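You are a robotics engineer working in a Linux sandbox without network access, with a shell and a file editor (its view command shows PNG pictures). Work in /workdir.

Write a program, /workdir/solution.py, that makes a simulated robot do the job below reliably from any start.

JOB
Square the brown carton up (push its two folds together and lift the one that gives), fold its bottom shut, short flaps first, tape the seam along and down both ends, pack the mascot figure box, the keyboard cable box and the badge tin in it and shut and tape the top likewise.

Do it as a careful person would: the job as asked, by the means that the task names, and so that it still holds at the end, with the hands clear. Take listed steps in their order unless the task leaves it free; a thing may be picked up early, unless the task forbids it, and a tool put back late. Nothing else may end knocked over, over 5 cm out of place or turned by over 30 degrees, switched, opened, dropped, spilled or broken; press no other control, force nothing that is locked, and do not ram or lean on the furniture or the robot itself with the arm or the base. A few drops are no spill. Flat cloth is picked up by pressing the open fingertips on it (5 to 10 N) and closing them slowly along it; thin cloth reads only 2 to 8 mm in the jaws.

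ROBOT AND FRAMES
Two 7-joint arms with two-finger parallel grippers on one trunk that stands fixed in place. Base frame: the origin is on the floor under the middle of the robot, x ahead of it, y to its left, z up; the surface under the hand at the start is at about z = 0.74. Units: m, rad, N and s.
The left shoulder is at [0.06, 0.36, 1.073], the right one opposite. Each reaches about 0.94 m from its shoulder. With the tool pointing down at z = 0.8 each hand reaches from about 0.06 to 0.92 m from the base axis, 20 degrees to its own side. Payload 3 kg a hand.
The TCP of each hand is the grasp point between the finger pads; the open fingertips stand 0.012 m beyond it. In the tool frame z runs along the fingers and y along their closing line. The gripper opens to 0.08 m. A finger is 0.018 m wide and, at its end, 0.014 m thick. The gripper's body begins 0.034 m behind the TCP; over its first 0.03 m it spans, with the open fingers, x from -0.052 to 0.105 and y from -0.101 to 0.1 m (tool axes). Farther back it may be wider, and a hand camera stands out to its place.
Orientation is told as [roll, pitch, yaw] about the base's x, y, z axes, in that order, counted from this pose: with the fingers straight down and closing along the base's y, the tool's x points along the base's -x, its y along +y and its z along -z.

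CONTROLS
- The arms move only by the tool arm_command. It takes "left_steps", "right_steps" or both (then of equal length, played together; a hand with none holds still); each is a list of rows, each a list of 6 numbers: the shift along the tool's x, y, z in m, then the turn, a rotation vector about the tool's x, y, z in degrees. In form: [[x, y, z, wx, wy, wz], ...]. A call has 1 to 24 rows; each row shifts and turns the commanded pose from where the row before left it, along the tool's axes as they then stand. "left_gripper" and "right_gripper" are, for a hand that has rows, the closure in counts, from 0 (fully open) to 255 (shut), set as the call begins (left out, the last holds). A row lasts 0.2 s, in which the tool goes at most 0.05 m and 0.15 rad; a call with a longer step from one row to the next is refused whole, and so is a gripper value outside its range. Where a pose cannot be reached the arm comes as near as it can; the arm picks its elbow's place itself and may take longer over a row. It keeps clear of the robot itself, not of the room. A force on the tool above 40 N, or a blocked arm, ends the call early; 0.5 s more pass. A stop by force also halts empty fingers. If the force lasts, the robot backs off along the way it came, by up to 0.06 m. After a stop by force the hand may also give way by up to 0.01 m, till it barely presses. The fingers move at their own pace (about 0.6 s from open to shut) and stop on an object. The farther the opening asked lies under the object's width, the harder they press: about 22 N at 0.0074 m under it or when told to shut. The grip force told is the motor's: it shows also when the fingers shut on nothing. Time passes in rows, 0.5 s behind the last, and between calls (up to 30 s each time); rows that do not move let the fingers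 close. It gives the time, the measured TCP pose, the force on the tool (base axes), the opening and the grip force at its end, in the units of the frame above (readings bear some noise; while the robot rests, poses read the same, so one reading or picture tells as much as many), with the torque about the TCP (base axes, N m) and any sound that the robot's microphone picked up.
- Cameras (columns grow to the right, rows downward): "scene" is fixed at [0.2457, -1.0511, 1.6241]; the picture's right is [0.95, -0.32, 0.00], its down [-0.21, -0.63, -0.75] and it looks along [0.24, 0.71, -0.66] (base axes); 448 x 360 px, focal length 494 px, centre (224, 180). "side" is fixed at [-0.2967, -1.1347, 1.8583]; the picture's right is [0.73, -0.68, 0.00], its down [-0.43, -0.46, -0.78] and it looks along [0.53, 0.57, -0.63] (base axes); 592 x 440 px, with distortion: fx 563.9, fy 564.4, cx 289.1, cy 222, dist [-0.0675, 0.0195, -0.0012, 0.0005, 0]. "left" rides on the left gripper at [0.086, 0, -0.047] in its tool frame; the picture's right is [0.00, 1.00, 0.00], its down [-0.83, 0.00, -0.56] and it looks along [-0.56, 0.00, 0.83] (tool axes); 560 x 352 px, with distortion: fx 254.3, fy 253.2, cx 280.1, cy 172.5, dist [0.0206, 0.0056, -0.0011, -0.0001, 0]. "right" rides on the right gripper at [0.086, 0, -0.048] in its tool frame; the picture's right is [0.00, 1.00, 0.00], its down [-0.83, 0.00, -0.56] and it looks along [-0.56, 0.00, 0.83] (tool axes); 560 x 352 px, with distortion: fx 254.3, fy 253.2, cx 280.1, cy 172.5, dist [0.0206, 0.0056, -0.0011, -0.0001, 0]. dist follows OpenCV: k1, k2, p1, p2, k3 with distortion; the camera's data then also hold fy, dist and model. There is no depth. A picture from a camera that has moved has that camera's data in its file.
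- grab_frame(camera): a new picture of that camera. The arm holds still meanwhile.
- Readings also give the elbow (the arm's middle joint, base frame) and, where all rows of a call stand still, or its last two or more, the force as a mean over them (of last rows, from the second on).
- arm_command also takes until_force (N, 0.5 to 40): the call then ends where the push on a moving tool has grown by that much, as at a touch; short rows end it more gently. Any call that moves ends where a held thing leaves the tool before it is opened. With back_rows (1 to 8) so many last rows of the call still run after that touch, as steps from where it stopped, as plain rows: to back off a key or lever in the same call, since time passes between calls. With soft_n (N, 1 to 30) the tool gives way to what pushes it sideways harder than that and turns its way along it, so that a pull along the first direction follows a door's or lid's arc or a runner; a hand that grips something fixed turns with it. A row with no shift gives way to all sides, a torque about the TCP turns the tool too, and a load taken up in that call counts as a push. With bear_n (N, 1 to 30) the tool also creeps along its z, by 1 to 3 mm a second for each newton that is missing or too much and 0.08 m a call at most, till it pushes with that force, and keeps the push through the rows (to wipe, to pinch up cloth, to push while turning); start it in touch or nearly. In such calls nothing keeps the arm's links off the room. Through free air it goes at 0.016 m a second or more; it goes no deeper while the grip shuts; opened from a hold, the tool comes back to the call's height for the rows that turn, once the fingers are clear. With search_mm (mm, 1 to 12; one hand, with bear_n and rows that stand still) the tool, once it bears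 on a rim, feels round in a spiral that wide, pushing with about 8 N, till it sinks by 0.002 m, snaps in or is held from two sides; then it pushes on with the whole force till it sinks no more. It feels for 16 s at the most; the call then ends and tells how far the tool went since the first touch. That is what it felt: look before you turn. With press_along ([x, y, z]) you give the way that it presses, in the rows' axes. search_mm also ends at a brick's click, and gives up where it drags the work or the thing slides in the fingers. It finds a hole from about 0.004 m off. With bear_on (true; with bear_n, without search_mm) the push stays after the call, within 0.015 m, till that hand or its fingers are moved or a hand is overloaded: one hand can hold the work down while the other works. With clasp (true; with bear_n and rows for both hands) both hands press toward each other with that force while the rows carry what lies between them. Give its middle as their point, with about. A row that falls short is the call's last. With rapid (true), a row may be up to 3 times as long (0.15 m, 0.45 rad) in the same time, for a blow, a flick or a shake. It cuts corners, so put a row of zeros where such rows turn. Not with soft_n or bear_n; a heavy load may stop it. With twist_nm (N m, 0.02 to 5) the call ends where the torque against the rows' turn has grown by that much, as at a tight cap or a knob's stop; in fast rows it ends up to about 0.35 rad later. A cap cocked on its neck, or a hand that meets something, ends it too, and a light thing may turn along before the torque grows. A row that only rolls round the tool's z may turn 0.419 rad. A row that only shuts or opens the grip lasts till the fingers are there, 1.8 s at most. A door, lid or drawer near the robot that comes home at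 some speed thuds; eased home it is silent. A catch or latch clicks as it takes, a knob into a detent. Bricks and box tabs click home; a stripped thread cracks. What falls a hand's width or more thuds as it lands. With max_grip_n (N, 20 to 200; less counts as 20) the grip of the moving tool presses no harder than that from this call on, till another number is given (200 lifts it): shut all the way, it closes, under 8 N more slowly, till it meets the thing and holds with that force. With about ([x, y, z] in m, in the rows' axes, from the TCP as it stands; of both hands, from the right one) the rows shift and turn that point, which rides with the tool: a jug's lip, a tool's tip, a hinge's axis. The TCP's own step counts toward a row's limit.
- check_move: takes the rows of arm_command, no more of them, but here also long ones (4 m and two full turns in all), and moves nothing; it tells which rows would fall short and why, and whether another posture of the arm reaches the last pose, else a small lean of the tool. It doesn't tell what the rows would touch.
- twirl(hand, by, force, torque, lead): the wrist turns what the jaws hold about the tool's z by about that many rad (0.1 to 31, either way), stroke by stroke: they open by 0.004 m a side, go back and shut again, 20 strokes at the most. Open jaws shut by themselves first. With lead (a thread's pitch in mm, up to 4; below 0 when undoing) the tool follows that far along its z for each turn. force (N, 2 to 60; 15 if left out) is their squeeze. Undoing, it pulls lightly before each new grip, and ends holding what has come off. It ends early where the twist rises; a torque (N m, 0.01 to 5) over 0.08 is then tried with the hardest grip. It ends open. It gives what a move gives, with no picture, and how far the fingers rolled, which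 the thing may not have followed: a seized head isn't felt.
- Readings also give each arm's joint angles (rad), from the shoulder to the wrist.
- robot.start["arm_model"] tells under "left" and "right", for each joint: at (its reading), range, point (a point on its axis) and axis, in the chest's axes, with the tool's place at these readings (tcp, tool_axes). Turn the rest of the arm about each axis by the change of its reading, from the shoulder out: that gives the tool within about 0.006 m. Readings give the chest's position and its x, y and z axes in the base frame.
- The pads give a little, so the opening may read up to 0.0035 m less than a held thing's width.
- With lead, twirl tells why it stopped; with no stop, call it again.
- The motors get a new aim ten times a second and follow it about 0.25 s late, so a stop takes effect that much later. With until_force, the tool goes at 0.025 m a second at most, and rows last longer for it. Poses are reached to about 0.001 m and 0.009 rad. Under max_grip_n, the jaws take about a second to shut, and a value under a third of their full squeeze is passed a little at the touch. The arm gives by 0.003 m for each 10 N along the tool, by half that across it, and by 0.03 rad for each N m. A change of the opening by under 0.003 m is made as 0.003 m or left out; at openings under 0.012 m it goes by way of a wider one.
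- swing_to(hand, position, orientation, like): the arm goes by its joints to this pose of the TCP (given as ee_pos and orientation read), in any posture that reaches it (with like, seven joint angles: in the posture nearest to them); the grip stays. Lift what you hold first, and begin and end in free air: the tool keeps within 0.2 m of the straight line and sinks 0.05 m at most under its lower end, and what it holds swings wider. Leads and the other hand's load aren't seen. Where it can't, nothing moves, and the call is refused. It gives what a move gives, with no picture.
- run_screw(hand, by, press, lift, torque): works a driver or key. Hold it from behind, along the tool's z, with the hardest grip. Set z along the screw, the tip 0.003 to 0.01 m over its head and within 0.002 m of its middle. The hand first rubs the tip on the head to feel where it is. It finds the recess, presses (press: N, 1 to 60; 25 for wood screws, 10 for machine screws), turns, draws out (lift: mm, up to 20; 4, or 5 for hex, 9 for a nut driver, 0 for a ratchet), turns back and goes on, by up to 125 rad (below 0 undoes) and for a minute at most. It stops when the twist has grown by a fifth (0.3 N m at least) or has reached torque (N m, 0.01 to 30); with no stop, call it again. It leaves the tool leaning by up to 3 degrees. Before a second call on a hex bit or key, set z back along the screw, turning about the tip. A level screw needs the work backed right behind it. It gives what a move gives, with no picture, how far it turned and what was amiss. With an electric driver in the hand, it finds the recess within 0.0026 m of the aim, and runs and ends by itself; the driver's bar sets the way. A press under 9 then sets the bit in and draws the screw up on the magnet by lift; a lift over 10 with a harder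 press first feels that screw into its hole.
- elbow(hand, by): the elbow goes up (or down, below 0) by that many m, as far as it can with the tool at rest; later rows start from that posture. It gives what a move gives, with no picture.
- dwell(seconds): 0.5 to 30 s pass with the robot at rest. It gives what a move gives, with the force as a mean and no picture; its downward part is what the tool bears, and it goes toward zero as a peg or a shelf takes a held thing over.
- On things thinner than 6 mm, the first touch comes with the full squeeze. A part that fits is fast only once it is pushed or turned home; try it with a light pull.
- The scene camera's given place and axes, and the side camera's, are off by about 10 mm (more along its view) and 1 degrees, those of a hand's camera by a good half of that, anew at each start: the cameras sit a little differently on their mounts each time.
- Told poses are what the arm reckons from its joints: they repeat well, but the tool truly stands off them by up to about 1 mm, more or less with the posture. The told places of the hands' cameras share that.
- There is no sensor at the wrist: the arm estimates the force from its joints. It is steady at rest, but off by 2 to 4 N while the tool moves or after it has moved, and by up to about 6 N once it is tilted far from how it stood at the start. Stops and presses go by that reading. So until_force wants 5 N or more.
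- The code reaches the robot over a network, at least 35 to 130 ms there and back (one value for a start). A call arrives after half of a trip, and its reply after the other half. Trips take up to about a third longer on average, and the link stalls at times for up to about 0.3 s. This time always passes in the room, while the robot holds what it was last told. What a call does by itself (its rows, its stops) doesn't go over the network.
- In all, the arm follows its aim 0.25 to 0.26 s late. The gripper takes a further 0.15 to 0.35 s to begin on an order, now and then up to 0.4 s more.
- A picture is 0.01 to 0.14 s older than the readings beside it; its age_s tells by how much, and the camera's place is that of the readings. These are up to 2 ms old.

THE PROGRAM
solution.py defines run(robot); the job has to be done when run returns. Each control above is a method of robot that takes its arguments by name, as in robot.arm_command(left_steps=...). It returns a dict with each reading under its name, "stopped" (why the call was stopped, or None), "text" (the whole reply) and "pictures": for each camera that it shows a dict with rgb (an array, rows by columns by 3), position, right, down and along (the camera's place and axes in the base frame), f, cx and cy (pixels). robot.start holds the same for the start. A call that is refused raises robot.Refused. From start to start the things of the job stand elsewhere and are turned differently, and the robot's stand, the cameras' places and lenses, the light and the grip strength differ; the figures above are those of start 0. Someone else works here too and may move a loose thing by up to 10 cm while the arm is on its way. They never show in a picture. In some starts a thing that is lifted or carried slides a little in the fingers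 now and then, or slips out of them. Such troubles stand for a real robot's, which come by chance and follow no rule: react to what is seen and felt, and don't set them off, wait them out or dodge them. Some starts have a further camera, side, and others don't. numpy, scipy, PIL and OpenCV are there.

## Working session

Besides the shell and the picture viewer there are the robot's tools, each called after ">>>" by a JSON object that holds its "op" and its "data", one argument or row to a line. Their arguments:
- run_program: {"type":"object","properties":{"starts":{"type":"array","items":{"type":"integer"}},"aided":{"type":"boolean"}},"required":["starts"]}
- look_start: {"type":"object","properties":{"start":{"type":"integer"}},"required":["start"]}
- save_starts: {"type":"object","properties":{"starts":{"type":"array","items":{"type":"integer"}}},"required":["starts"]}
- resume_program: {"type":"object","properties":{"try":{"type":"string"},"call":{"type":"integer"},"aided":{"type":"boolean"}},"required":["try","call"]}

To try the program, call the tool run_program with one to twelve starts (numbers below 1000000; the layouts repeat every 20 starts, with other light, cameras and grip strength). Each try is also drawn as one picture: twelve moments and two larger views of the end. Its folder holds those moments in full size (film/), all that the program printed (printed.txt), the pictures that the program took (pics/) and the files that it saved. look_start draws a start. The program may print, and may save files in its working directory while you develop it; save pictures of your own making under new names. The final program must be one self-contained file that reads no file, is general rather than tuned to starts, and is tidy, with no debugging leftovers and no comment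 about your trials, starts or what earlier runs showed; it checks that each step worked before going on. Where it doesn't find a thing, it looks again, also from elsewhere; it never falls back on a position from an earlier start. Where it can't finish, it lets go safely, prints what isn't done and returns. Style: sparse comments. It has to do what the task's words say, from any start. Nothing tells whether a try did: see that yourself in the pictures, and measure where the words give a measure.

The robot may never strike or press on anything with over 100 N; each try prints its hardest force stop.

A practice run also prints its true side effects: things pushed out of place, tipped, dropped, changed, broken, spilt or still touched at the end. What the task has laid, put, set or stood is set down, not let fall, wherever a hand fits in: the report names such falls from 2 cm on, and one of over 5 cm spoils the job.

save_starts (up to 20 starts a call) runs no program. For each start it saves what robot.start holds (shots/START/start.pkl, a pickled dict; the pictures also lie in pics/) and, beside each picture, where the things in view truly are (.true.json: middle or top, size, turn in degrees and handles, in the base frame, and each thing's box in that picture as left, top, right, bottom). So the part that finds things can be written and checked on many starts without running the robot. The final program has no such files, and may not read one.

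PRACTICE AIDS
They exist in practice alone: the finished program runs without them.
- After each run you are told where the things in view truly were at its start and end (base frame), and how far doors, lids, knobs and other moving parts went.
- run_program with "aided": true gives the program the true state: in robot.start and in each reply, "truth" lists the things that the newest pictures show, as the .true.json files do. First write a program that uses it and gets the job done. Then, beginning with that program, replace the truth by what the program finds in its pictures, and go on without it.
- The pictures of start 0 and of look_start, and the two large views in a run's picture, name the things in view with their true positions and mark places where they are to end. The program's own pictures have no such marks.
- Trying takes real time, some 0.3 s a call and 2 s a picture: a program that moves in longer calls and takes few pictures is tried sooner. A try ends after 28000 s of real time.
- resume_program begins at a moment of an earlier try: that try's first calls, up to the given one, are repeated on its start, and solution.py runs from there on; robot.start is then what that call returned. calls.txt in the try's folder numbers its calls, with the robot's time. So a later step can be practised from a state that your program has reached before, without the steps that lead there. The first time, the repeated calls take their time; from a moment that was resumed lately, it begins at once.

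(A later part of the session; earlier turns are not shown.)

```bash
cd /workdir; for f in src/dev.py src/stub.py src/sv.py exp/m2.py exp/h4.py exp/h5.py mk.sh mkm.sh tools/res.sh tools/q.sh tools/n.sh; do echo "=== $f"; cat $f; done
```

```text
=== src/dev.py


# ================================================================ DEV ONLY
import json
np.set_printoptions(precision=3, suppress=True, linewidth=170)
TRUTH = {}
_log = open('truth.jsonl', 'w')
_rows = open('rows.jsonl', 'w')
_call = Arms.call
def _take(o, name=''):
    tr = o.get('truth')
    if isinstance(tr, dict): tr = tr.get('things', tr)
    _take.k = getattr(_take, 'k', 0) + 1
    for t in tr or []: TRUTH[t['name']] = dict(t, k=_take.k)
    if name == 'grab_frame': _log.write(json.dumps({'k': _take.k - 1, 'things': tr}) + '\n'); _log.flush()
def _dev_call(self, name, **args):
    q0 = {h: list(self.now[h + '_joint angles']) for h in HANDS}; t0 = self.now['t']
    o = _call(self, name, **args); _take(o, name)
    if name in ('arm_command', 'swing_to', 'elbow'): _rows.write(json.dumps([name, args, q0, {h: list(o[h + '_joint angles']) for h in HANDS}, o['t'] - t0, [str(v) for k, v in o.items() if 'reach' in k]]) + '\n'); _rows.flush()
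    self.n = getattr(self, 'n', 0) + 1
    return o
Arms.call = _dev_call
def pic(A, *cams):
    for c in cams:
        if c in A.robot.start.get('pictures', {}) or c != 'side':
            try: A.call('grab_frame', camera=c)
            except A.robot.Refused: pass
def T(n): return TRUTH['brown carton' + (' ' + n if n else '')]
def cart():
    s = ' '.join(f"{n[13:].replace(' flap','').replace(' bottom','B').replace(' top','T').replace(' wall','W')}={t['now']:.0f}" for n, t in sorted(TRUTH.items()) if 'now' in t and n.startswith('brown'))
    c = TRUTH.get('brown carton', {})
    return f"C{c.get('centre')} {c.get('yaw')} {c.get('tilt')} {s}"
def say(A, tag, q=False, c=True):
    print(f"[{tag}] t={A.now['t']:.0f} F", A.force('left').round(), A.force('right').round(), cart() if c else '')
    if q: print('     q', *(vec(*A.now[h + '_joint angles']).round(2) for h in HANDS))
def true_hold(J, cams=('scene',)):
    pic(J.arms, *cams); t = TRUTH['red tape gun']; p, R = J.arms.pose('right'); H, R0 = on_handle(GUN_LEAN)
    c, h = [R0 @ R.T @ (vec(*q) - p) for q in (t['centre'], t['handles'][0])]
    want = vec(0, 0, .029) - H
    Q = Rotation.from_rotvec(np.cross(unit(want), unit(c))); J.hold = (H, Q.as_matrix().T @ R0)
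    return Q.as_rotvec(degrees=True)[1:], np.linalg.norm(c) * 1000
def roller_at(J):
    p, R = J.arms.pose('right'); q = p + R @ J.hold[1].T @ (ROLLER - J.hold[0]) - J.box.at()
    return vec(q @ J.box.u, q @ J.box.v, q[2]) * 1000
=== src/stub.py


def note(tag, *a):
    A = JOB[0].arms if JOB else None
    f = lambda x: f'({x.x:.3f},{x.y:.3f},{x.yaw:.0f})' if isinstance(x, Place) else f'{x:.3f}' if isinstance(x, (float, np.floating)) else str(x.round(1)) if isinstance(x, np.ndarray) else str(x)
    s = f"{getattr(A, 'n', 0)} {tag} " + ' '.join(map(f, a))
    _notes.write(f"{s} | t={A.now['t']:.0f} F{A.force('left').round()}{A.force('right').round()} {cart()} q" + ' '.join(str(vec(*A.now[h + '_joint angles']).round(1)) for h in HANDS) + '\n'); _notes.flush()
JOB = []
_notes = open('notes.txt', 'w')
def fresh(n):
    t = TRUTH.get(n)
    return t if t and t.get('k') == _take.k else None
def true_box(up):
    c = TRUTH['brown carton']; a = heading(c['yaw']); n = np.cross(Z, a) * (1 if up == 'bottom' else -1)
    w = [TRUTH.get(f'brown carton {k} wall') for k in ('left', 'right', 'back')]
    al = max((x for x in w[:2] if x), key=lambda x: x['k'])['now']
    if w[0] and w[1] and min(w[0]['k'], w[1]['k']) > c['k']:
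        l, r = vec(*w[0]['centre']), vec(*w[1]['centre']); m = (l + r) / 2; yaw = bearing(l - r)
    else:
        m = vec(*c['centre']) + 0.0767 * sin(al) * n + 0.075 * cos(al) * a; yaw = c['yaw']
    return Place(m[0], m[1], 90 + wrap(yaw - 90, 180))
class Eyes:
    def __init__(self, arms): self.arms = arms
    def shoot(self, *hands):
        out = []
        for h in hands:
            self.arms.call('grab_frame', camera=h); out.append(self.arms.n)
        return out
    def calibrate(self, views): pass
    def log(self, kind, views, guess, found, *more):
        P = lambda p: [p.x, p.y, p.yaw] if p else None
        open('looks.jsonl', 'a').write(json.dumps([kind, views, P(guess), P(found), *more]) + '\n'); return found
    def everything(self, views):
        P = lambda t: Place(*t['centre'][:2], t['yaw'])
        lead = TRUTH['purple lead']['centre']; e, y0 = lead[0] - .305, lead[1] - .345
        l = TRUTH.get('carton leaflet'); leaf = P(l) if l else Place(e + .505, y0 - .22, -90)
        return (self.flat(views, None), self.gun(views, None), {n: self.item(n, views, None) for n in ITEMS}, P(TRUTH['keyboard cable box']), leaf.moved(0, -.0965), e)
    def flat(self, views, guess):
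        t = max((TRUTH.get(n, {'k': -1}) for n in ('brown carton inside', 'brown carton')), key=lambda t: t['k'])
        return self.log('flat', views, guess, Place(*t['top'][:2], t['yaw']).moved(.075, .045) if 'top' in t else Place(*t['centre'][:2], t['yaw']).moved(.075))
    def gun(self, views, guess):
        t = TRUTH['red tape gun']; return self.log('gun', views, guess, Place(*t['centre'][:2], t['yaw']))
    def item(self, name, views, guess):
        t = TRUTH[name]; return self.log(name, views, guess and guess[0], Place(*t['centre'][:2], t['yaw'])), ITEMS[name], t['foot_top_z'][0] - TABLE
    def box(self, views, guess, state):
        return self.log('box', views, guess, true_box(state[0]), state)
=== src/sv.py
CAMERA_AT = vec(0.086, 0, -0.0475)
CAMERA_AXES = np.column_stack([Y, unit(vec(-0.8264, 0, -0.563)), unit(vec(-0.563, 0, 0.8264))])


def viewing(eye, target, yaw):
    """Tool pose that puts its camera at eye, looking at target, the hand turned by yaw."""
    along = unit(target - eye)
    right = heading(yaw + 90)
    right = unit(right - along * (right @ along))
    R = np.column_stack([right, np.cross(along, right), along]) @ CAMERA_AXES.T
    return eye - R @ CAMERA_AT, R
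=== exp/m2.py
import pickle, base64
def prepare(J, end):
    J.bring_home(end, (end, 'open')); J.fold_short_flaps(end); J.look_at_box((end, 'shorts')); note('box', J.box)
    J.fold_long_flaps(end)
def taping(end):
    k = end[0].upper()
    return [('tape' + k, lambda J: (J.crease(end), J.turn(end, TAPING_YAW))), ('gun' + k, lambda J: J.fetch_gun(end)), ('lay' + k, lambda J: (J.hold_seam(end), J.lay_tape(end))),
            ('back' + k, lambda J: (J.gun_state('done'), J.return_gun(), J.look_at_box((end, 'shut')), note('box', J.box), pic(J.arms, 'scene')))]
def packing(J, name):
    J.arms.move(right=viewing(J.box.at(-0.24, 0.17, 0.43), J.box.at(-0.05, 0, 0.12), 15)); J.pack(name)
STAGES = [('survey', lambda J: (J.survey(), J.plan_home())), ('square', lambda J: J.square_up()), ('foldB', lambda J: prepare(J, 'bottom')),
          *taping('bottom'), ('flip', lambda J: J.turn_over()), ('home', lambda J: J.bring_home('top', ('top', 'open'))),
          *[(n[:4], lambda J, n=n: packing(J, n)) for n in ITEMS], ('foldT', lambda J: prepare(J, 'top')), *taping('top')]
def freeze(x):
    if isinstance(x, Place): return ('PLACE', x.x, x.y, x.yaw)
    if isinstance(x, dict): return {k: freeze(v) for k, v in x.items() if k not in ('arms', 'eyes')}
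    return type(x)(map(freeze, x)) if type(x) in (list, tuple) else x
def thaw(x):
    if type(x) is tuple and len(x) == 4 and isinstance(x[0], str) and x[0] == 'PLACE': return Place(*x[1:])
    if isinstance(x, dict): return {k: thaw(v) for k, v in x.items()}
    return type(x)(map(thaw, x)) if type(x) in (list, tuple) else x
def run(robot):
    J = Job(robot); JOB.append(J); A = J.arms; names = [n for n, _ in STAGES]; first, last = 0, len(names)
    if 'RESUME' in globals():
        name, A.n, A.aim, job, eyes, truth, _take.k = thaw(pickle.loads(base64.b64decode(RESUME)))
        J.__dict__.update(job); J.eyes.__dict__.update(eyes); TRUTH.update(truth); first = names.index(name)
    else: _take(robot.start); A.n = 0
    if globals().get('UNTIL'): last = names.index(UNTIL) + 1
    try:
        for name, stage in STAGES[first:last]:
            if 'MOCK' not in globals(): pickle.dump(freeze((name, A.n, A.aim, J.__dict__, J.eyes.__dict__, TRUTH, _take.k)), open(f'state_{name}.pkl', 'wb'))
            stage(J)
    except (Trouble, robot.Refused) as e:
        note('TROUBLE', e); print('TROUBLE', e); pic(A, 'scene', 'side')
=== exp/h4.py
FRONT = vec(-0.038, -0.016, 0.036)
def on_handle(angle): return FRONT, lean(-X, angle, -1)
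GUN_LEAN = 30
def swivel(A):
    p, R = A.pose('right'); S = vec(.06, -.36, 1.073); n = unit(p - .207 * R[:, 2] - S); e = vec(*A.now['right_elbow']) - S
    up = unit(Z - n * n[2]); return np.degrees(np.arctan2(e @ np.cross(n, up), e @ up))
def state(J, tag, fix=False):
    A = J.arms; h = J.hold; e = true_hold(J); r = roller_at(J)
    if not fix: J.hold = h
    note(tag, e[0], r, A.width('right') * 1000, f'sw{swivel(A):.0f}', A.heard); A.heard = ''
def turn(self, end, goal):
    arms, rim, start = self.arms, RIM[end], self.box
    arms.play([at_ends(start, rim, 0.05, 0.14), at_ends(start, rim, 0.025, 0.05)], grip=dict.fromkeys(HANDS, OPEN))
    arms.play([at_ends(start, rim, 0.012)], 0.015)
    arms.play([at_ends(start.toward(goal, k), rim, -0.002) for k in np.linspace(0, 1, 13)], 0.006)
    arms.play([at_ends(goal, rim, 0.012)], 0.005)
    arms.play([at_ends(goal, rim, 0.025, 0.05), at_ends(goal, rim, 0.05, 0.14)])
    self.box = goal
def fetch(J, end):
    A = J.arms
    A.move(left=viewing(J.box.at(0.2, -0.1, 0.42), J.box.at(0.05, 0, 0.12), -30), right=ABOVE_GUN)
    J.box = J.eyes.box(J.eyes.shoot('left'), J.box, (end, 'ajar')); note('box', J.box)
    J.hold = on_handle(26)
    over = J.with_gun(gun_on_nose(J.gun, 0, 0.2))[0]
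    A.swing('right', ABOVE_GUN, (-2.0, 0.9, 1.9, 2.4, -0.7, 1.3, -1.2)); note('swung')
    A.move(right=over, grip={'right': counts(0.042)}); note('over')
    J.gun = J.eyes.gun(J.eyes.shoot('right'), J.gun)
    A.move(right=J.with_gun(gun_on_nose(J.gun, 0, 0.04)))
    A.move(0.008, right=J.with_gun(gun_on_nose(J.gun)), until_force=12); A.grip(right=SHUT); note('gripped', A.width('right') * 1000)
    J.hold = on_handle(GUN_LEAN)
    A.move(0.02, right=shifted(A.aim['right'], .05 * Z)); pic(A, 'right'); state(J, 'lifted')
    A.move(right=shifted(A.aim['right'], .2 * Z)); state(J, 'high')
    hover = J.with_gun(gun_hanging(J.box.at(-.17, 0, RIM[end] + .056), J.box.yaw, -20))[0]
    A.swing('right', hover, (-1.76, 1.35, 1.71, 2.28, -1.1, .49, .16)); pic(A, 'right', 'side'); state(J, 'hover', True)
def lay(J, end):
    A = J.arms; box = J.box; rim = RIM[end]; last = [(-.17, .05, -20)]
    def roll(step, *keys, fix=False, out=False):
        ok = A.move(step, right=J.with_gun(*[gun_hanging(box.at(s, 0, rim + 0.006 + h), box.yaw, tilt) for s, h, tilt in ramp([last[0], *keys], (0.05, 0.05, 5))[1:]]), must=False)
        last[0] = keys[-1]; state(J, str(np.round(keys[-1], 4)) + str(ok), fix)
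        if out and swivel(A) < 72:
            A.call('elbow', hand='right', by=-0.3 * (cos(swivel(A)) - cos(80))); note('elbow', f'sw{swivel(A):.0f}')
    J.hold_seam(end)
    roll(.03, (-.135, -.05, -48), fix=True)
    roll(.005, (-.113, -.05, -48))
    roll(.008, (-.113, -.02, -48))
    roll(.008, (-.114, -.004, -45), (-.117, .006, -42), (-.108, .0125, -40), (-.1, .010, -38), (-.07, .009, -35), out=True)
    pic(A, 'side')
    def lid(h): return touching(box.at(0.02, -0.058, rim + 0.006 + h), Z, lean(heading(box.yaw - 85), 22))
    A.move(left=[shifted(A.aim['left'], .03 * Z), lid(.03)]); A.move(.005, left=lid(-.009)); note('hop', A.lag('left') * 1000)
    roll(.012, (-.05, .009, -15), out=True)
    roll(.012, (-.02, .009, 0), out=True)
    roll(.012, (.04, .009, 15), out=True)
    roll(.012, (.1, .009, 44), out=True)
    roll(.006, (.108, .009, 52), (.114, .003, 60), (.113, -.01, 65))
    roll(.006, (.112, -.04, 65))
    roll(.006, (.112, -.075, 65)); pic(A, 'side')
    roll(.006, (.112, -.075, 36))
    roll(.008, (.15, -.07, 36))
    roll(.03, (.15, .04, 20), (-.1, .06, 0)); pic(A, 'side', 'left')
STAGES = [('tapeB', lambda J: (J.crease('bottom'), turn(J, 'bottom', Place(.525, -.17, 115)))), ('gunB', lambda J: fetch(J, 'bottom')), ('layB', lambda J: lay(J, 'bottom'))]
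=== exp/h5.py
def lay(J, end):
    A = J.arms; box = J.box; rim = RIM[end]; last = [(-.17, .05, -20, 0)]
    def roll(step, *keys, fix=False):
        ok = A.move(step, right=J.with_gun(*[gun_hanging(box.at(s, v, rim + 0.006 + h), box.yaw, tilt) for s, h, tilt, v in ramp([last[0], *keys], (0.05, 0.05, 5, 1))[1:]]), must=False)
        last[0] = keys[-1]; state(J, str(np.round(keys[-1], 4)) + str(ok), fix)
    A.swing('right', A.aim['right'], (-1.7, -.5, 1.3, 2.35, 1.8, 1.2, -1.5)); state(J, 'inward', True)
    J.hold_seam(end)
    roll(.03, (-.135, -.05, -48, .012), fix=True)
    roll(.005, (-.115, -.05, -48, .012))
    roll(.008, (-.115, -.006, -48, .012))
    roll(.004, (-.116, .002, -42, .012), (-.113, .008, -30, .012), (-.106, .009, -22, .012))
    roll(.006, (-.09, .008, -18, .012), (-.06, .008, -18, .012))
    A.move(left=[shifted(A.aim['left'], .05 * Z), viewing(box.at(0.24, -0.08, 0.40), box.at(0.0, 0, 0.16), -30)])
    roll(.012, (0, .008, -18, -.012))
    roll(.012, (.04, .008, -18, -.012))
    roll(.012, (.04, .008, -30, -.012))
    roll(.012, (.04, .008, -36, -.012))
    roll(.012, (.04, .008, -42, -.012))
    roll(.012, (.04, .02, -42, -.012))
    roll(.03, (.03, .05, -40, 0), (-.17, .08, -20, 0))
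    A.move(left=viewing(box.at(0.06, 0, 0.38), box.at(0.0, 0, 0.16), -60)); pic(A, 'left', 'scene')
STAGES = STAGES[:2] + [('layB', lambda J: lay(J, 'bottom'))]
=== mk.sh
#!/bin/bash
cat "$@" > /workdir/solution.py && python3 -m py_compile /workdir/solution.py
=== mkm.sh
#!/bin/bash
cd /workdir && ./mk.sh src/base.py src/shapes.py src/dev.py src/stub.py src/steps.py exp/m2.py && { [ -z "$1" ] || tools/res.sh "$@"; }
=== tools/res.sh
#!/bin/bash
# res.sh RUN STAGE [UNTIL]: appends the saved state to solution.py, prints the call to resume from
python3 - "$@" <<'P'
import sys,glob,pickle,base64
f=sorted(glob.glob(f'runs/{sys.argv[1]}*/state_{sys.argv[2]}.pkl'))[-1]; b=open(f,'rb').read()
open('solution.py','a').write(f"\nRESUME = {base64.b64encode(b)!r}\nUNTIL = {(sys.argv[3:] or [None])[0]!r}\n"); print(f.split('/')[1], 'call', pickle.loads(b)[1])
P
=== tools/q.sh
#!/bin/bash
# q.sh run [cols]: notes with the right arm's joints, without the carton
sed -e 's/ C\[.* q\[[^]]*\]/ /' -e 's/  */ /g' -e 's/\[ /[/g' -e 's/\. / /g' -e 's/\.\]/]/g' runs/$1*/notes.txt | cut -c1-${2:-190}
=== tools/n.sh
#!/bin/bash
# n.sh run [from-line] [cols]: notes without joint angles
for d in runs/$1*; do echo "== $d"; tail -n +${2:-1} $d/notes.txt | sed -e 's/ q\[.*//' -e 's/  */ /g' -e 's/\[ /[/g' -e 's/\. / /g' -e 's/\.\]/]/g' -e 's/ [a-z]*[BT]=-\?0\b//g' -e 's/ backW=[0-9]*//' -e 's/ rightW=[0-9]*//' | cut -c1-${3:-200}; done
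```

```bash
cd /workdir && for f in tools/emu.py tools/mock.py tools/sc14.py tools/sc13.py tools/sc2.py; do echo "=== $f"; cat $f; done; ls tools runs | head -150
```

```text
=== tools/emu.py
exec(open('tools/env.py').read())
def spinv(ax,a):
    K=np.array([[0,-ax[2],ax[1]],[ax[2],0,-ax[0]],[-ax[1],ax[0],0]]); return np.eye(3)+np.sin(a)[:,None,None]*K+(1-np.cos(a))[:,None,None]*(K@K)
def jacv(A,q):
    n=len(q); R=np.tile(np.eye(3),(n,1,1)); t=np.zeros((n,3)); P=[];W=[]
    for i in range(7):
        p=R@A.pt[i]+t; W.append(R@A.ax[i]); P.append(p); R=R@spinv(A.ax[i],q[:,i]-A.at[i]); t=p-R@A.pt[i]
    tcp=R@A.tcp+t; W=np.stack(W,1); P=np.stack(P,1)
    return np.concatenate([np.cross(W,tcp[:,None]-P),W],2).transpose(0,2,1),tcp,R@A.R,P
def dense(poses,step=.03,ang=.1):
    out=[poses[0]]
    for a,b in zip(poses,poses[1:]):
        out+=between(a,b,max(1,int(np.ceil(max(np.linalg.norm(b[0]-a[0])/step,Rotation.from_matrix(a[1].T@b[1]).magnitude()/ang)))))
    return out
def follow(A,q,poses):
    q=np.atleast_2d(q).copy(); Q=[];PP=[];E=[]
    for p,R in poses:
        for it in range(5):
            J,tcp,Rq,P=jacv(A,q); e=np.concatenate([p-tcp,Rotation.from_matrix(R@Rq.transpose(0,2,1)).as_rotvec()],1)
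            Ji=J.transpose(0,2,1)@np.linalg.inv(J@J.transpose(0,2,1)+1e-5*np.eye(6)); dq=(Ji@e[...,None])[...,0]
            push=np.maximum(0,A.lo+.3-q)-np.maximum(0,q-A.hi+.3); push[:,3]=0
            if it>=2 and (it==4 or not push.any()) and np.abs(e).max()<1e-3: break
            if it<3:
                nl=push-(Ji@(J@push[...,None]))[...,0]; dq+=nl*np.minimum(.6,.05/(np.linalg.norm(nl,axis=1,keepdims=True)+1e-9))
            q+=dq*np.minimum(1,.3/(np.abs(dq).max(1,keepdims=True)+1e-9))
        Q.append(q.copy()); PP.append(np.concatenate([P,tcp[:,None]],1)); E.append(np.linalg.norm(e,axis=1))
    return np.stack(Q,1),np.stack(PP,1),np.stack(E,1)
def margins(A,Q,E):
    m=np.minimum(Q-A.lo,A.hi-Q); m[...,3]=np.minimum(m[...,3]*3,Q[...,3]-.6)
    return np.where(E.max(1)<.004,m.min((1,2)),-9),m.min(1).argmin(1)+1
def hold(roller,f,phi,ug,beta,cam):
    u,v=-cos(phi)*Z-sin(phi)*f,sin(phi)*Z-cos(phi)*f; w=np.cross(u,v)
    return roller+(ug-.1415)*u+.033*v,frame(sin(beta)*u-cos(beta)*w,y=v*cam)
def tpath(b,end,ug,beta,cam,d=1):
    K=[(-.16,.05,-20),(-.14,-.055,-44),(-.116,-.055,-44),(-.116,0,-40),(-.105,.01,-25),(-.07,.01,-10),(.04,.01,15),(.1,.01,40),(.116,0,52),(.116,-.078,52),(.116,-.078,36),(.15,-.07,36),(.15,.04,15)]
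    return dense([hold(b.at(s*d,0,RIM[end]+.006+h),b.u*d,f,ug,beta,cam) for s,h,f in K])
def balls(A,q):
    """sphere centres (n,k,3) and radii of an arm"""
    J,tcp,R,P=jacv(A,q); z=R[:,:,2]; out=[];rad=[]
    def seg(a,b,r,n):
        for k in np.linspace(0,1,n): out.append(a+(b-a)*k); rad.append(r)
    seg(P[:,1],P[:,2],.07,5); seg(P[:,3],P[:,3],.075,1); a5=J[:,3:,4]; seg(P[:,3],P[:,4]-.25*a5,.065,3); seg(P[:,4]-.2*a5,P[:,4],.06,4)
    a6=J[:,3:,5]; seg(P[:,4]-.04*a6,P[:,4]+.05*a6,.055,2)
    seg(tcp-.26*z,tcp-.13*z,.05,4); seg(tcp-.067*z-.075*R[:,:,1],tcp-.067*z+.075*R[:,:,1],.036,5); seg(tcp-.058*z+.09*R[:,:,0],tcp,.022,1)
    return np.stack(out,1),np.array(rad)
def between_arms(ql,qr):
    a,ra=balls(ARM['left'],ql); b,rb=balls(ARM['right'],qr)
    d=np.linalg.norm(a[:,:,None]-b[:,None],axis=3)-ra[:,None]-rb
    return d.min((1,2))
def to_body(A,q):
    a,r=balls(A,q); a,r=a[:,8:],r[8:]; d=[]
    for c,rr,top in (((.06,.36),.075,1.1),((.06,-.36),.075,1.1),((-.18,0),.025,1.7)):
        d.append(np.hypot(np.hypot(a[...,0]-c[0],a[...,1]-c[1]),np.maximum(a[...,2]-top,0))-rr-r)
    return np.min(d,0).min(1)
EASY=vec(0,0,0,2.2,0,1,0)
def natural(A,pose,via=()):
    p,R,_=A.fk(EASY); Q,PP,E=follow(A,EASY,dense([(p,R),*via,pose])); return Q[:,-1]
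=== tools/mock.py
"""mock.py mainfile starts... : dry run, prints plan and least clearances per step"""
import sys,pickle,inspect; sys.path.insert(0,'tools')
import lay
exec(open('tools/emu.py').read()+open(sys.argv[1]).read())
np.set_printoptions(precision=2,suppress=True,linewidth=170)
OUT=[];JOB=[]
def note(tag,*a):
    if tag in('home','stand','flip','slide','TROUBLE'): OUT.append(tag+' '+' '.join(f'({x.x:.2f},{x.y:.2f},{x.yaw:.0f})' if isinstance(x,Place) else f'{x*1e3:.0f}' if isinstance(x,(float,np.floating)) else str(x) for x in a))
def pic(*a): pass
Job.gun_state=lambda *a: None
def _take(*a): pass
class Eyes:
    def __init__(s,arms): pass
    def shoot(s,*h): return []
    def calibrate(s,v): pass
    def everything(s,v):
        T=lay.things(S); e=lay.edge(S); y0=T['purple lead']['centre'][1]-.345; P=lambda t:Place(*t['centre'][:2],t['yaw'])
        t=T['brown carton inside']; l=T.get('carton leaflet'); leaf=P(l) if l else Place(e+.505,y0-.22,-90)
        return Place(*t['top'][:2],t['yaw']).moved(.075,.045),P(T['red tape gun']),{n:(P(T[n]),sz,.006) for n,sz in ITEMS.items()},P(T['keyboard cable box']),leaf.moved(0,-.0965),e
    def flat(s,v,g): return g
    def gun(s,v,g): return g
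    def item(s,n,v,g): return g
    def box(s,v,g,st): return g
    def __getattr__(s,n): return lambda *a,**k: True
def stack():
    f=sys._getframe(1); o=[]
    while f:
        if hasattr(Job,f.f_code.co_name) and f.f_code.co_name!='run': o.append(f.f_code.co_name)
        f=f.f_back
    return o
import os; V=os.environ.get('V'); OFF=len((open('src/base.py').read()+open('src/shapes.py').read()).split('\n'))-1
def where():
    f=sys._getframe(1); o=[]
    while f:
        if hasattr(Job,f.f_code.co_name) and f.f_code.co_name!='run': o.append(f'{f.f_code.co_name}:{f.f_lineno-OFF}')
        f=f.f_back
    return '<'.join(o[:2])
class Robot:
    class Refused(Exception): pass
    def __init__(s):
        s.start=pickle.load(open(f'shots/{S}/start.pkl','rb')); s.o={k:v for k,v in s.start.items() if k!='pictures'}; s.o['stopped']=None; s.rows=0; s.calls=0; s.gaps={}; s.q={h:vec(*s.o[h+'_joint angles'])[None] for h in HANDS}; s.lim={}; s.near={}
    def put(s,h,p,R):
        s.o[h+'_ee_pos']=list(p); s.o[h+'_orientation']=list(Rotation.from_matrix(R@DOWN).as_euler('xyz'))
        J=JOB[0]
        if J.gun:
            st=stack(); pts=hand_points((p,R))
            g=[distance(pts,[o]).min() for o in J.solids()]+[pts[:,2].min()-TABLE+.02]; i=int(np.argmin(g)); k=st[0] if st else '?'
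            nm=(['handle','roll','nose','tray','leaf']+[n[:4] for n in J.items]+['table'])[i]
            if not(k in('tape','lay_tape','roll') and i<3) and (k,nm) not in (('take_gun','handle'),('return_gun','handle')) and not (k=='pick' and nm==list(J.items)[0][:4]) and g[i]<s.gaps.get(k,(1,))[0]: s.gaps[k]=g[i],h[0]+':'+nm+(f'{p.round(2)}{R[2,0]:.2f}' if g[i]<0 else '')
    def arm_command(s,**a):
        s.calls+=1; n=max(len(a.get(h+'_steps',[])) for h in HANDS); QQ={}; k=(stack()+['?'])[0]
        for h in HANDS:
            p=vec(*s.o[h+'_ee_pos']); R=Rotation.from_euler('xyz',s.o[h+'_orientation']).as_matrix()@DOWN; path=[]
            for r in a.get(h+'_steps',[]):
                assert np.linalg.norm(r[:3])<=.05 and np.radians(np.linalg.norm(r[3:]))<=.15
                p=p+R@r[:3]; R=R@Rotation.from_rotvec(r[3:],degrees=True).as_matrix(); s.put(h,p,R); path.append((p,R))
            QQ[h]=s.q[h].repeat(n,0)
            if path:
                Q,_,E=follow(ARM[h],s.q[h],path); m,j=margins(ARM[h],Q,E); QQ[h]=Q[0]; s.q[h]=Q[:,-1]
                if m[0]<s.lim.get(k,(9,))[0]: s.lim[k]=m[0],f'{h[0]}q{j[0]}'
                if V and m[0]<.12: print('  ',where(),h,f'{m[0]:.2f} q{j[0]}',Q[0,0],'->',Q[0,-1],p)
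                if m[0]<-.5: s.reset(h,p,R)
                s.o[h+'_joint angles']=list(s.q[h][0])
                g=to_body(ARM[h],Q[0]).min()
                if g<s.near.get(k,(9,))[0]: s.near[k]=g,h[0]+'body'
            if h+'_gripper' in a: s.o[h+'_width']=max(.08*(1-a[h+'_gripper']/255),{'take_gun':.022,'pick':.051}.get(k,0))
        g=between_arms(QQ['left'],QQ['right']).min()
        if g<s.near.get(k,(9,))[0]: s.near[k]=g,'arms'
        if V and g<.01: print('  ',where(),f'arms {g*1e3:.0f}',s.q['left'][0],s.q['right'][0])
        s.rows+=n; return dict(s.o)
    def reset(s,h,p,R,like=EASY):
        q=ARM[h].postures(p,R)
        if len(q): s.q[h]=q[np.linalg.norm(q-like,axis=1).argmin()][None]; s.o[h+'_joint angles']=list(s.q[h][0])
    def elbow(s,hand,by):
        A=ARM[hand]; q=s.q[hand]; p,R,P=A.fk(q[0]); z0=P[3,2]
        for i in range(60):
            J,_,_,P=jacv(A,q); N=np.linalg.svd(J[0])[2][-1]; d=jacv(A,q+.01*N)[3][0,3]-P[0,3]; sg=np.sign(d[2]*by) if i else (np.sign(d[2]*by) if abs(d[2])>3e-4 else np.sign(d[1]*SIDE[hand]))
            if i and sg*N@last<0 and (by>0): break
            if i and by<0: sg=np.sign(N@last)
            last=sg*N; q=follow(A,q+.04*last,[(p,R)])[0][:,0]
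            if abs(P[0,3,2]-z0)>=abs(by): break
        s.q[hand]=q; s.o[hand+'_joint angles']=list(q[0]); return dict(s.o)
    def check_move(s,**a): return {}
    def swing_to(s,hand,position,orientation,like):
        pose=vec(*position),Rotation.from_euler('xyz',orientation).as_matrix()@DOWN; s.put(hand,*pose); s.reset(hand,*pose,vec(*like)); return dict(s.o)
MOCK=True
import collections
TRUTH=collections.defaultdict(lambda:dict(centre=[0,0,0],yaw=0,tilt=0))
for S in map(int,sys.argv[2:] or range(20)):
    OUT.clear(); JOB.clear(); r=Robot(); run(r)
    print(S,f'{r.rows*.2+r.calls*.65:.0f}s',*OUT,'|',*[f'{k}={g*1e3:.0f}{n}' for k,(g,n) in r.gaps.items() if g<.012],'|',*[f'{k}={m:.2f}{n}' for k,(m,n) in r.lim.items() if m<.12],'|',*[f'{k}={g*1e3:.0f}{n}' for k,(g,n) in r.near.items() if g<.015])
=== tools/sc14.py
src=open('tools/sc13.py').read().split("\nfor S in (0,1,7")[0]; exec(src)
for S in range(0,20):
  g=Place(*HM[str(S)][0]); pick=compose(gun_on_nose(g),hold); up=shifted(pick,.25*Z); s=f'{S}'
  for pose in (up,pick):
    q=A.postures(*pose,n=700); q=q[(q[:,4]>0)&(q[:,2]>0)&(q[:,5]>0)&(q[:,6]>0)]
    if not len(q): s+=' none'; continue
    m=np.minimum(q-A.lo,A.hi-q).min(1); i=m.argmax(); s+=f' {m[i]:.2f} sw{swivel(A,q[[i]])[0]:.0f} {q[i]}'
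  if len(q):
    for end in RIM:
        P=G(Place(*HM[str(S)][1][:2],115),end,KK); qq=q[[i]]
        for path in ([pick]+spinpath(up,P[0],-1,1),P,spinpath(up,P[0],-1,1)[::-1]+[pick]):
            Q2,_,E=follow(A,qq,dense(path)); m,j=margins(A,Q2,E); qq=Q2[:,-1]; s+=f' {m[0]:.2f}q{j[0]}/{swivel(A,qq)[0]:.0f}'
        s+=' |'
  print(s)
=== tools/sc13.py
src=open('tools/sc8.py').read().split("\ncases=[]")[0]; exec(src)
hold=(vec(-.038,-.016,.036),lean(-X,30,-1))
KK=[(-.17,.05,-20),(-.135,-.05,-48),(-.116,-.05,-48),(-.116,0,-45),(-.105,.01,-25),(-.07,.01,-20),(.05,.01,-20),(.05,.01,-42),(.03,.04,-42),(-.17,.05,-20)]
def spinpath(a,e,sg,pw):
    rv=Rotation.from_matrix(e[1]@a[1].T).as_rotvec()
    if np.sign(rv@a[1][:,2])!=sg: rv=rv-2*np.pi*unit(rv)
    return [(a[0]+(e[0]-a[0])*k**pw,Rotation.from_rotvec(rv*k).as_matrix()@a[1]) for k in np.linspace(0,1,12)]
for S in (0,1,7,10,12,15,16):
  g=Place(*HM[str(S)][0]); pick=compose(gun_on_nose(g),hold); up=shifted(pick,.22*Z)
  for mode in ('spin','lean'):
    p0=(vec(.5,-.4,1.08),down(0))
    if mode=='spin': way=[p0,(p0[0],down(90)),(up[0],down(150)),up,pick,up]
    else: way=[p0]+spinpath((up[0],lean(-g.u,30,1)),up,-1,1)+[pick,up]
    p,R,_=A.fk(EASY); Q,_,E=follow(A,EASY,dense([(p,R)]+way)); m,j=margins(A,Q,E); s=f'{S} {mode} {m[0]:.2f}q{j[0]} {Q[0,-1]}'
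    for end in RIM:
        P=G(Place(*HM[str(S)][1][:2],115),end,KK); q=Q[:,-1]
        for path in (spinpath(up,P[0],1,1),P,spinpath(up,P[0],1,1)[::-1]+[pick]):
            Q2,_,E=follow(A,q,dense(path)); m,j=margins(A,Q2,E); q=Q2[:,-1]; s+=f' {m[0]:.2f}q{j[0]}/{swivel(A,q)[0]:.0f}'
        s+=' |'
    print(s)
=== tools/sc2.py
exec(open('tools/emu.py').read())
A=ARM['right']; L=ARM['left']; HM=json.load(open('tools/homes.json'))
H=vec(-.042,-.016,.036); hold=(H,lean(-X,32,-1))
def G(b,end,K): return [compose(gun_hanging(b.at(s,0,RIM[end]+.006+h),b.yaw,f),hold) for s,h,f in K]
K1=[(-.17,.05,-20),(-.14,-.055,-46),(-.116,-.055,-46),(-.116,0,-40),(-.105,.01,-25),(-.07,.01,-10)]
K2=[(-.07,.01,-10),(.04,.01,15),(.1,.01,40),(.116,0,52),(.116,-.078,52),(.116,-.078,36),(.15,-.07,36)]
K3=[(.15,-.07,36),(.15,.04,15),(-.17,.05,-20)]
def carry(g,b,end,sg):
    a=compose(gun_on_nose(g,0,0),hold); a1=shifted(a,.2*Z); e=G(b,end,K1[:1])[0]
    rv=Rotation.from_matrix(e[1]@a[1].T).as_rotvec(); 
    if np.sign(rv@a[1][:,2])!=sg: rv=rv-2*np.pi*unit(rv)
    return [a]+[(a1[0]+(e[0]-a1[0])*k,Rotation.from_rotvec(rv*k).as_matrix()@a[1]) for k in np.linspace(0,1,12)]
def chain(S,end,psi,sg,q0=None,n=60):
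    g,b=Place(*HM[str(S)][0]),Place(*HM[str(S)][1][:2],psi); C=carry(g,b,end,sg)
    q=A.postures(*C[0],n=n if q0 is None else 400)
    q=q[np.abs(q[:,0])<2] if q0 is None else q[[np.linalg.norm(q-q0,axis=1).argmin()]]
    out=[];qq=q
    for P in (C,G(b,end,K1),G(b,end,K2),G(b,end,K3),C[::-1]):
        Q,_,E=follow(A,qq,dense(P)); out.append((Q,*margins(A,Q,E))); qq=Q[:,-1]
    ql1=natural(L,on_lid(b,RIM[end],0,0)); ql2=follow(L,ql1,dense([on_lid(b,RIM[end],k,0) for k in (0,.5,1)]))[0][:,-1]
    gaps=np.array([[between_arms(ql.repeat(len(Q),0),Q).min() for Q in o[0]] for ql,o in ((ql1,out[1]),(ql2,out[2]))])
    body=np.array([min(to_body(A,o[0][i]).min() for o in out) for i in range(len(q))])
    return q,out,gaps,body
if __name__=='__main__':
  for S in (0,10,12):
    for psi in (91,108):
      for sg in (1,-1):
        q,out,gaps,body=chain(S,'top',psi,sg); m=np.min([o[1] for o in out[:4]],0)
        print(S,psi,sg,len(q),(m>.05).sum())
        for i in np.argsort(-m)[:12:4]:
            if m[i]>0: print('    ',q[i],*[f'{o[1][i]:.2f}q{o[2][i]}' for o in out],gaps[:,i]*1e3//1,body[i]*1e3//1,out[1][0][i,8],out[2][0][i,-1])
runs:
002_start0
003_start8
004_start8
005_start8
006_start8
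007_start8
008_start8
009_start8
010_start8
011_start8
012_start8
013_start8
014_start8
015_start8
016_start8
017_start8
018_start8
019_start8
020_start8
021_start8
022_start8
023_start8
024_start8
025_start8
026_start8
027_start8
028_start8
029_start8
030_start8
031_start8
032_start8
033_start8
034_start8
035_start8
036_start8
037_start8
038_start8
039_start8
040_start8
041_start8
042_start8
043_start8
044_start8
045_start8
046_start8
047_start0
047_start1
047_start2
047_start3
048_start10
048_start11
048_start4
048_start5
048_start6
048_start7
048_start8
048_start9
049_start12
049_start13
049_start14
049_start15
049_start16
049_start17
049_start18
049_start19
050_start12
051_start0
051_start15
052_start0
053_start0
053_start15
054_start0
054_start15
055_start1
055_start15
055_start18
056_start1
056_start15
057_start1
058_start1
058_start11
058_start14
058_start6
059_start0
059_start1
060_start0
061_start0
061_start8
062_start0
063_start0
064_start0
065_start0
066_start0
067_start0
068_start8
069_start0
070_start0

tools:
ba0.py
base.py
clear.py
crop.py
e1.py
e2.py
e3.py
emu.py
env.py
geo.py
homes.json
homes.py
ik1.py
ik2.py
last.py
lay.py
map.py
mock.py
mont.py
n.sh
plan0.py
q.sh
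r11.py
reach.py
reach10.py
reach2.py
reach3.py
reach4.py
reach5.py
reach6.py
reach7.py
reach8.py
reach9.py
res.sh
sc1.py
sc10.py
sc11.py
sc12.py
sc13.py
sc14.py
sc2.py
sc3.py
sc4.py
sc5.py
sc6.py
sc7.py
sc8.py
sc9.py
```

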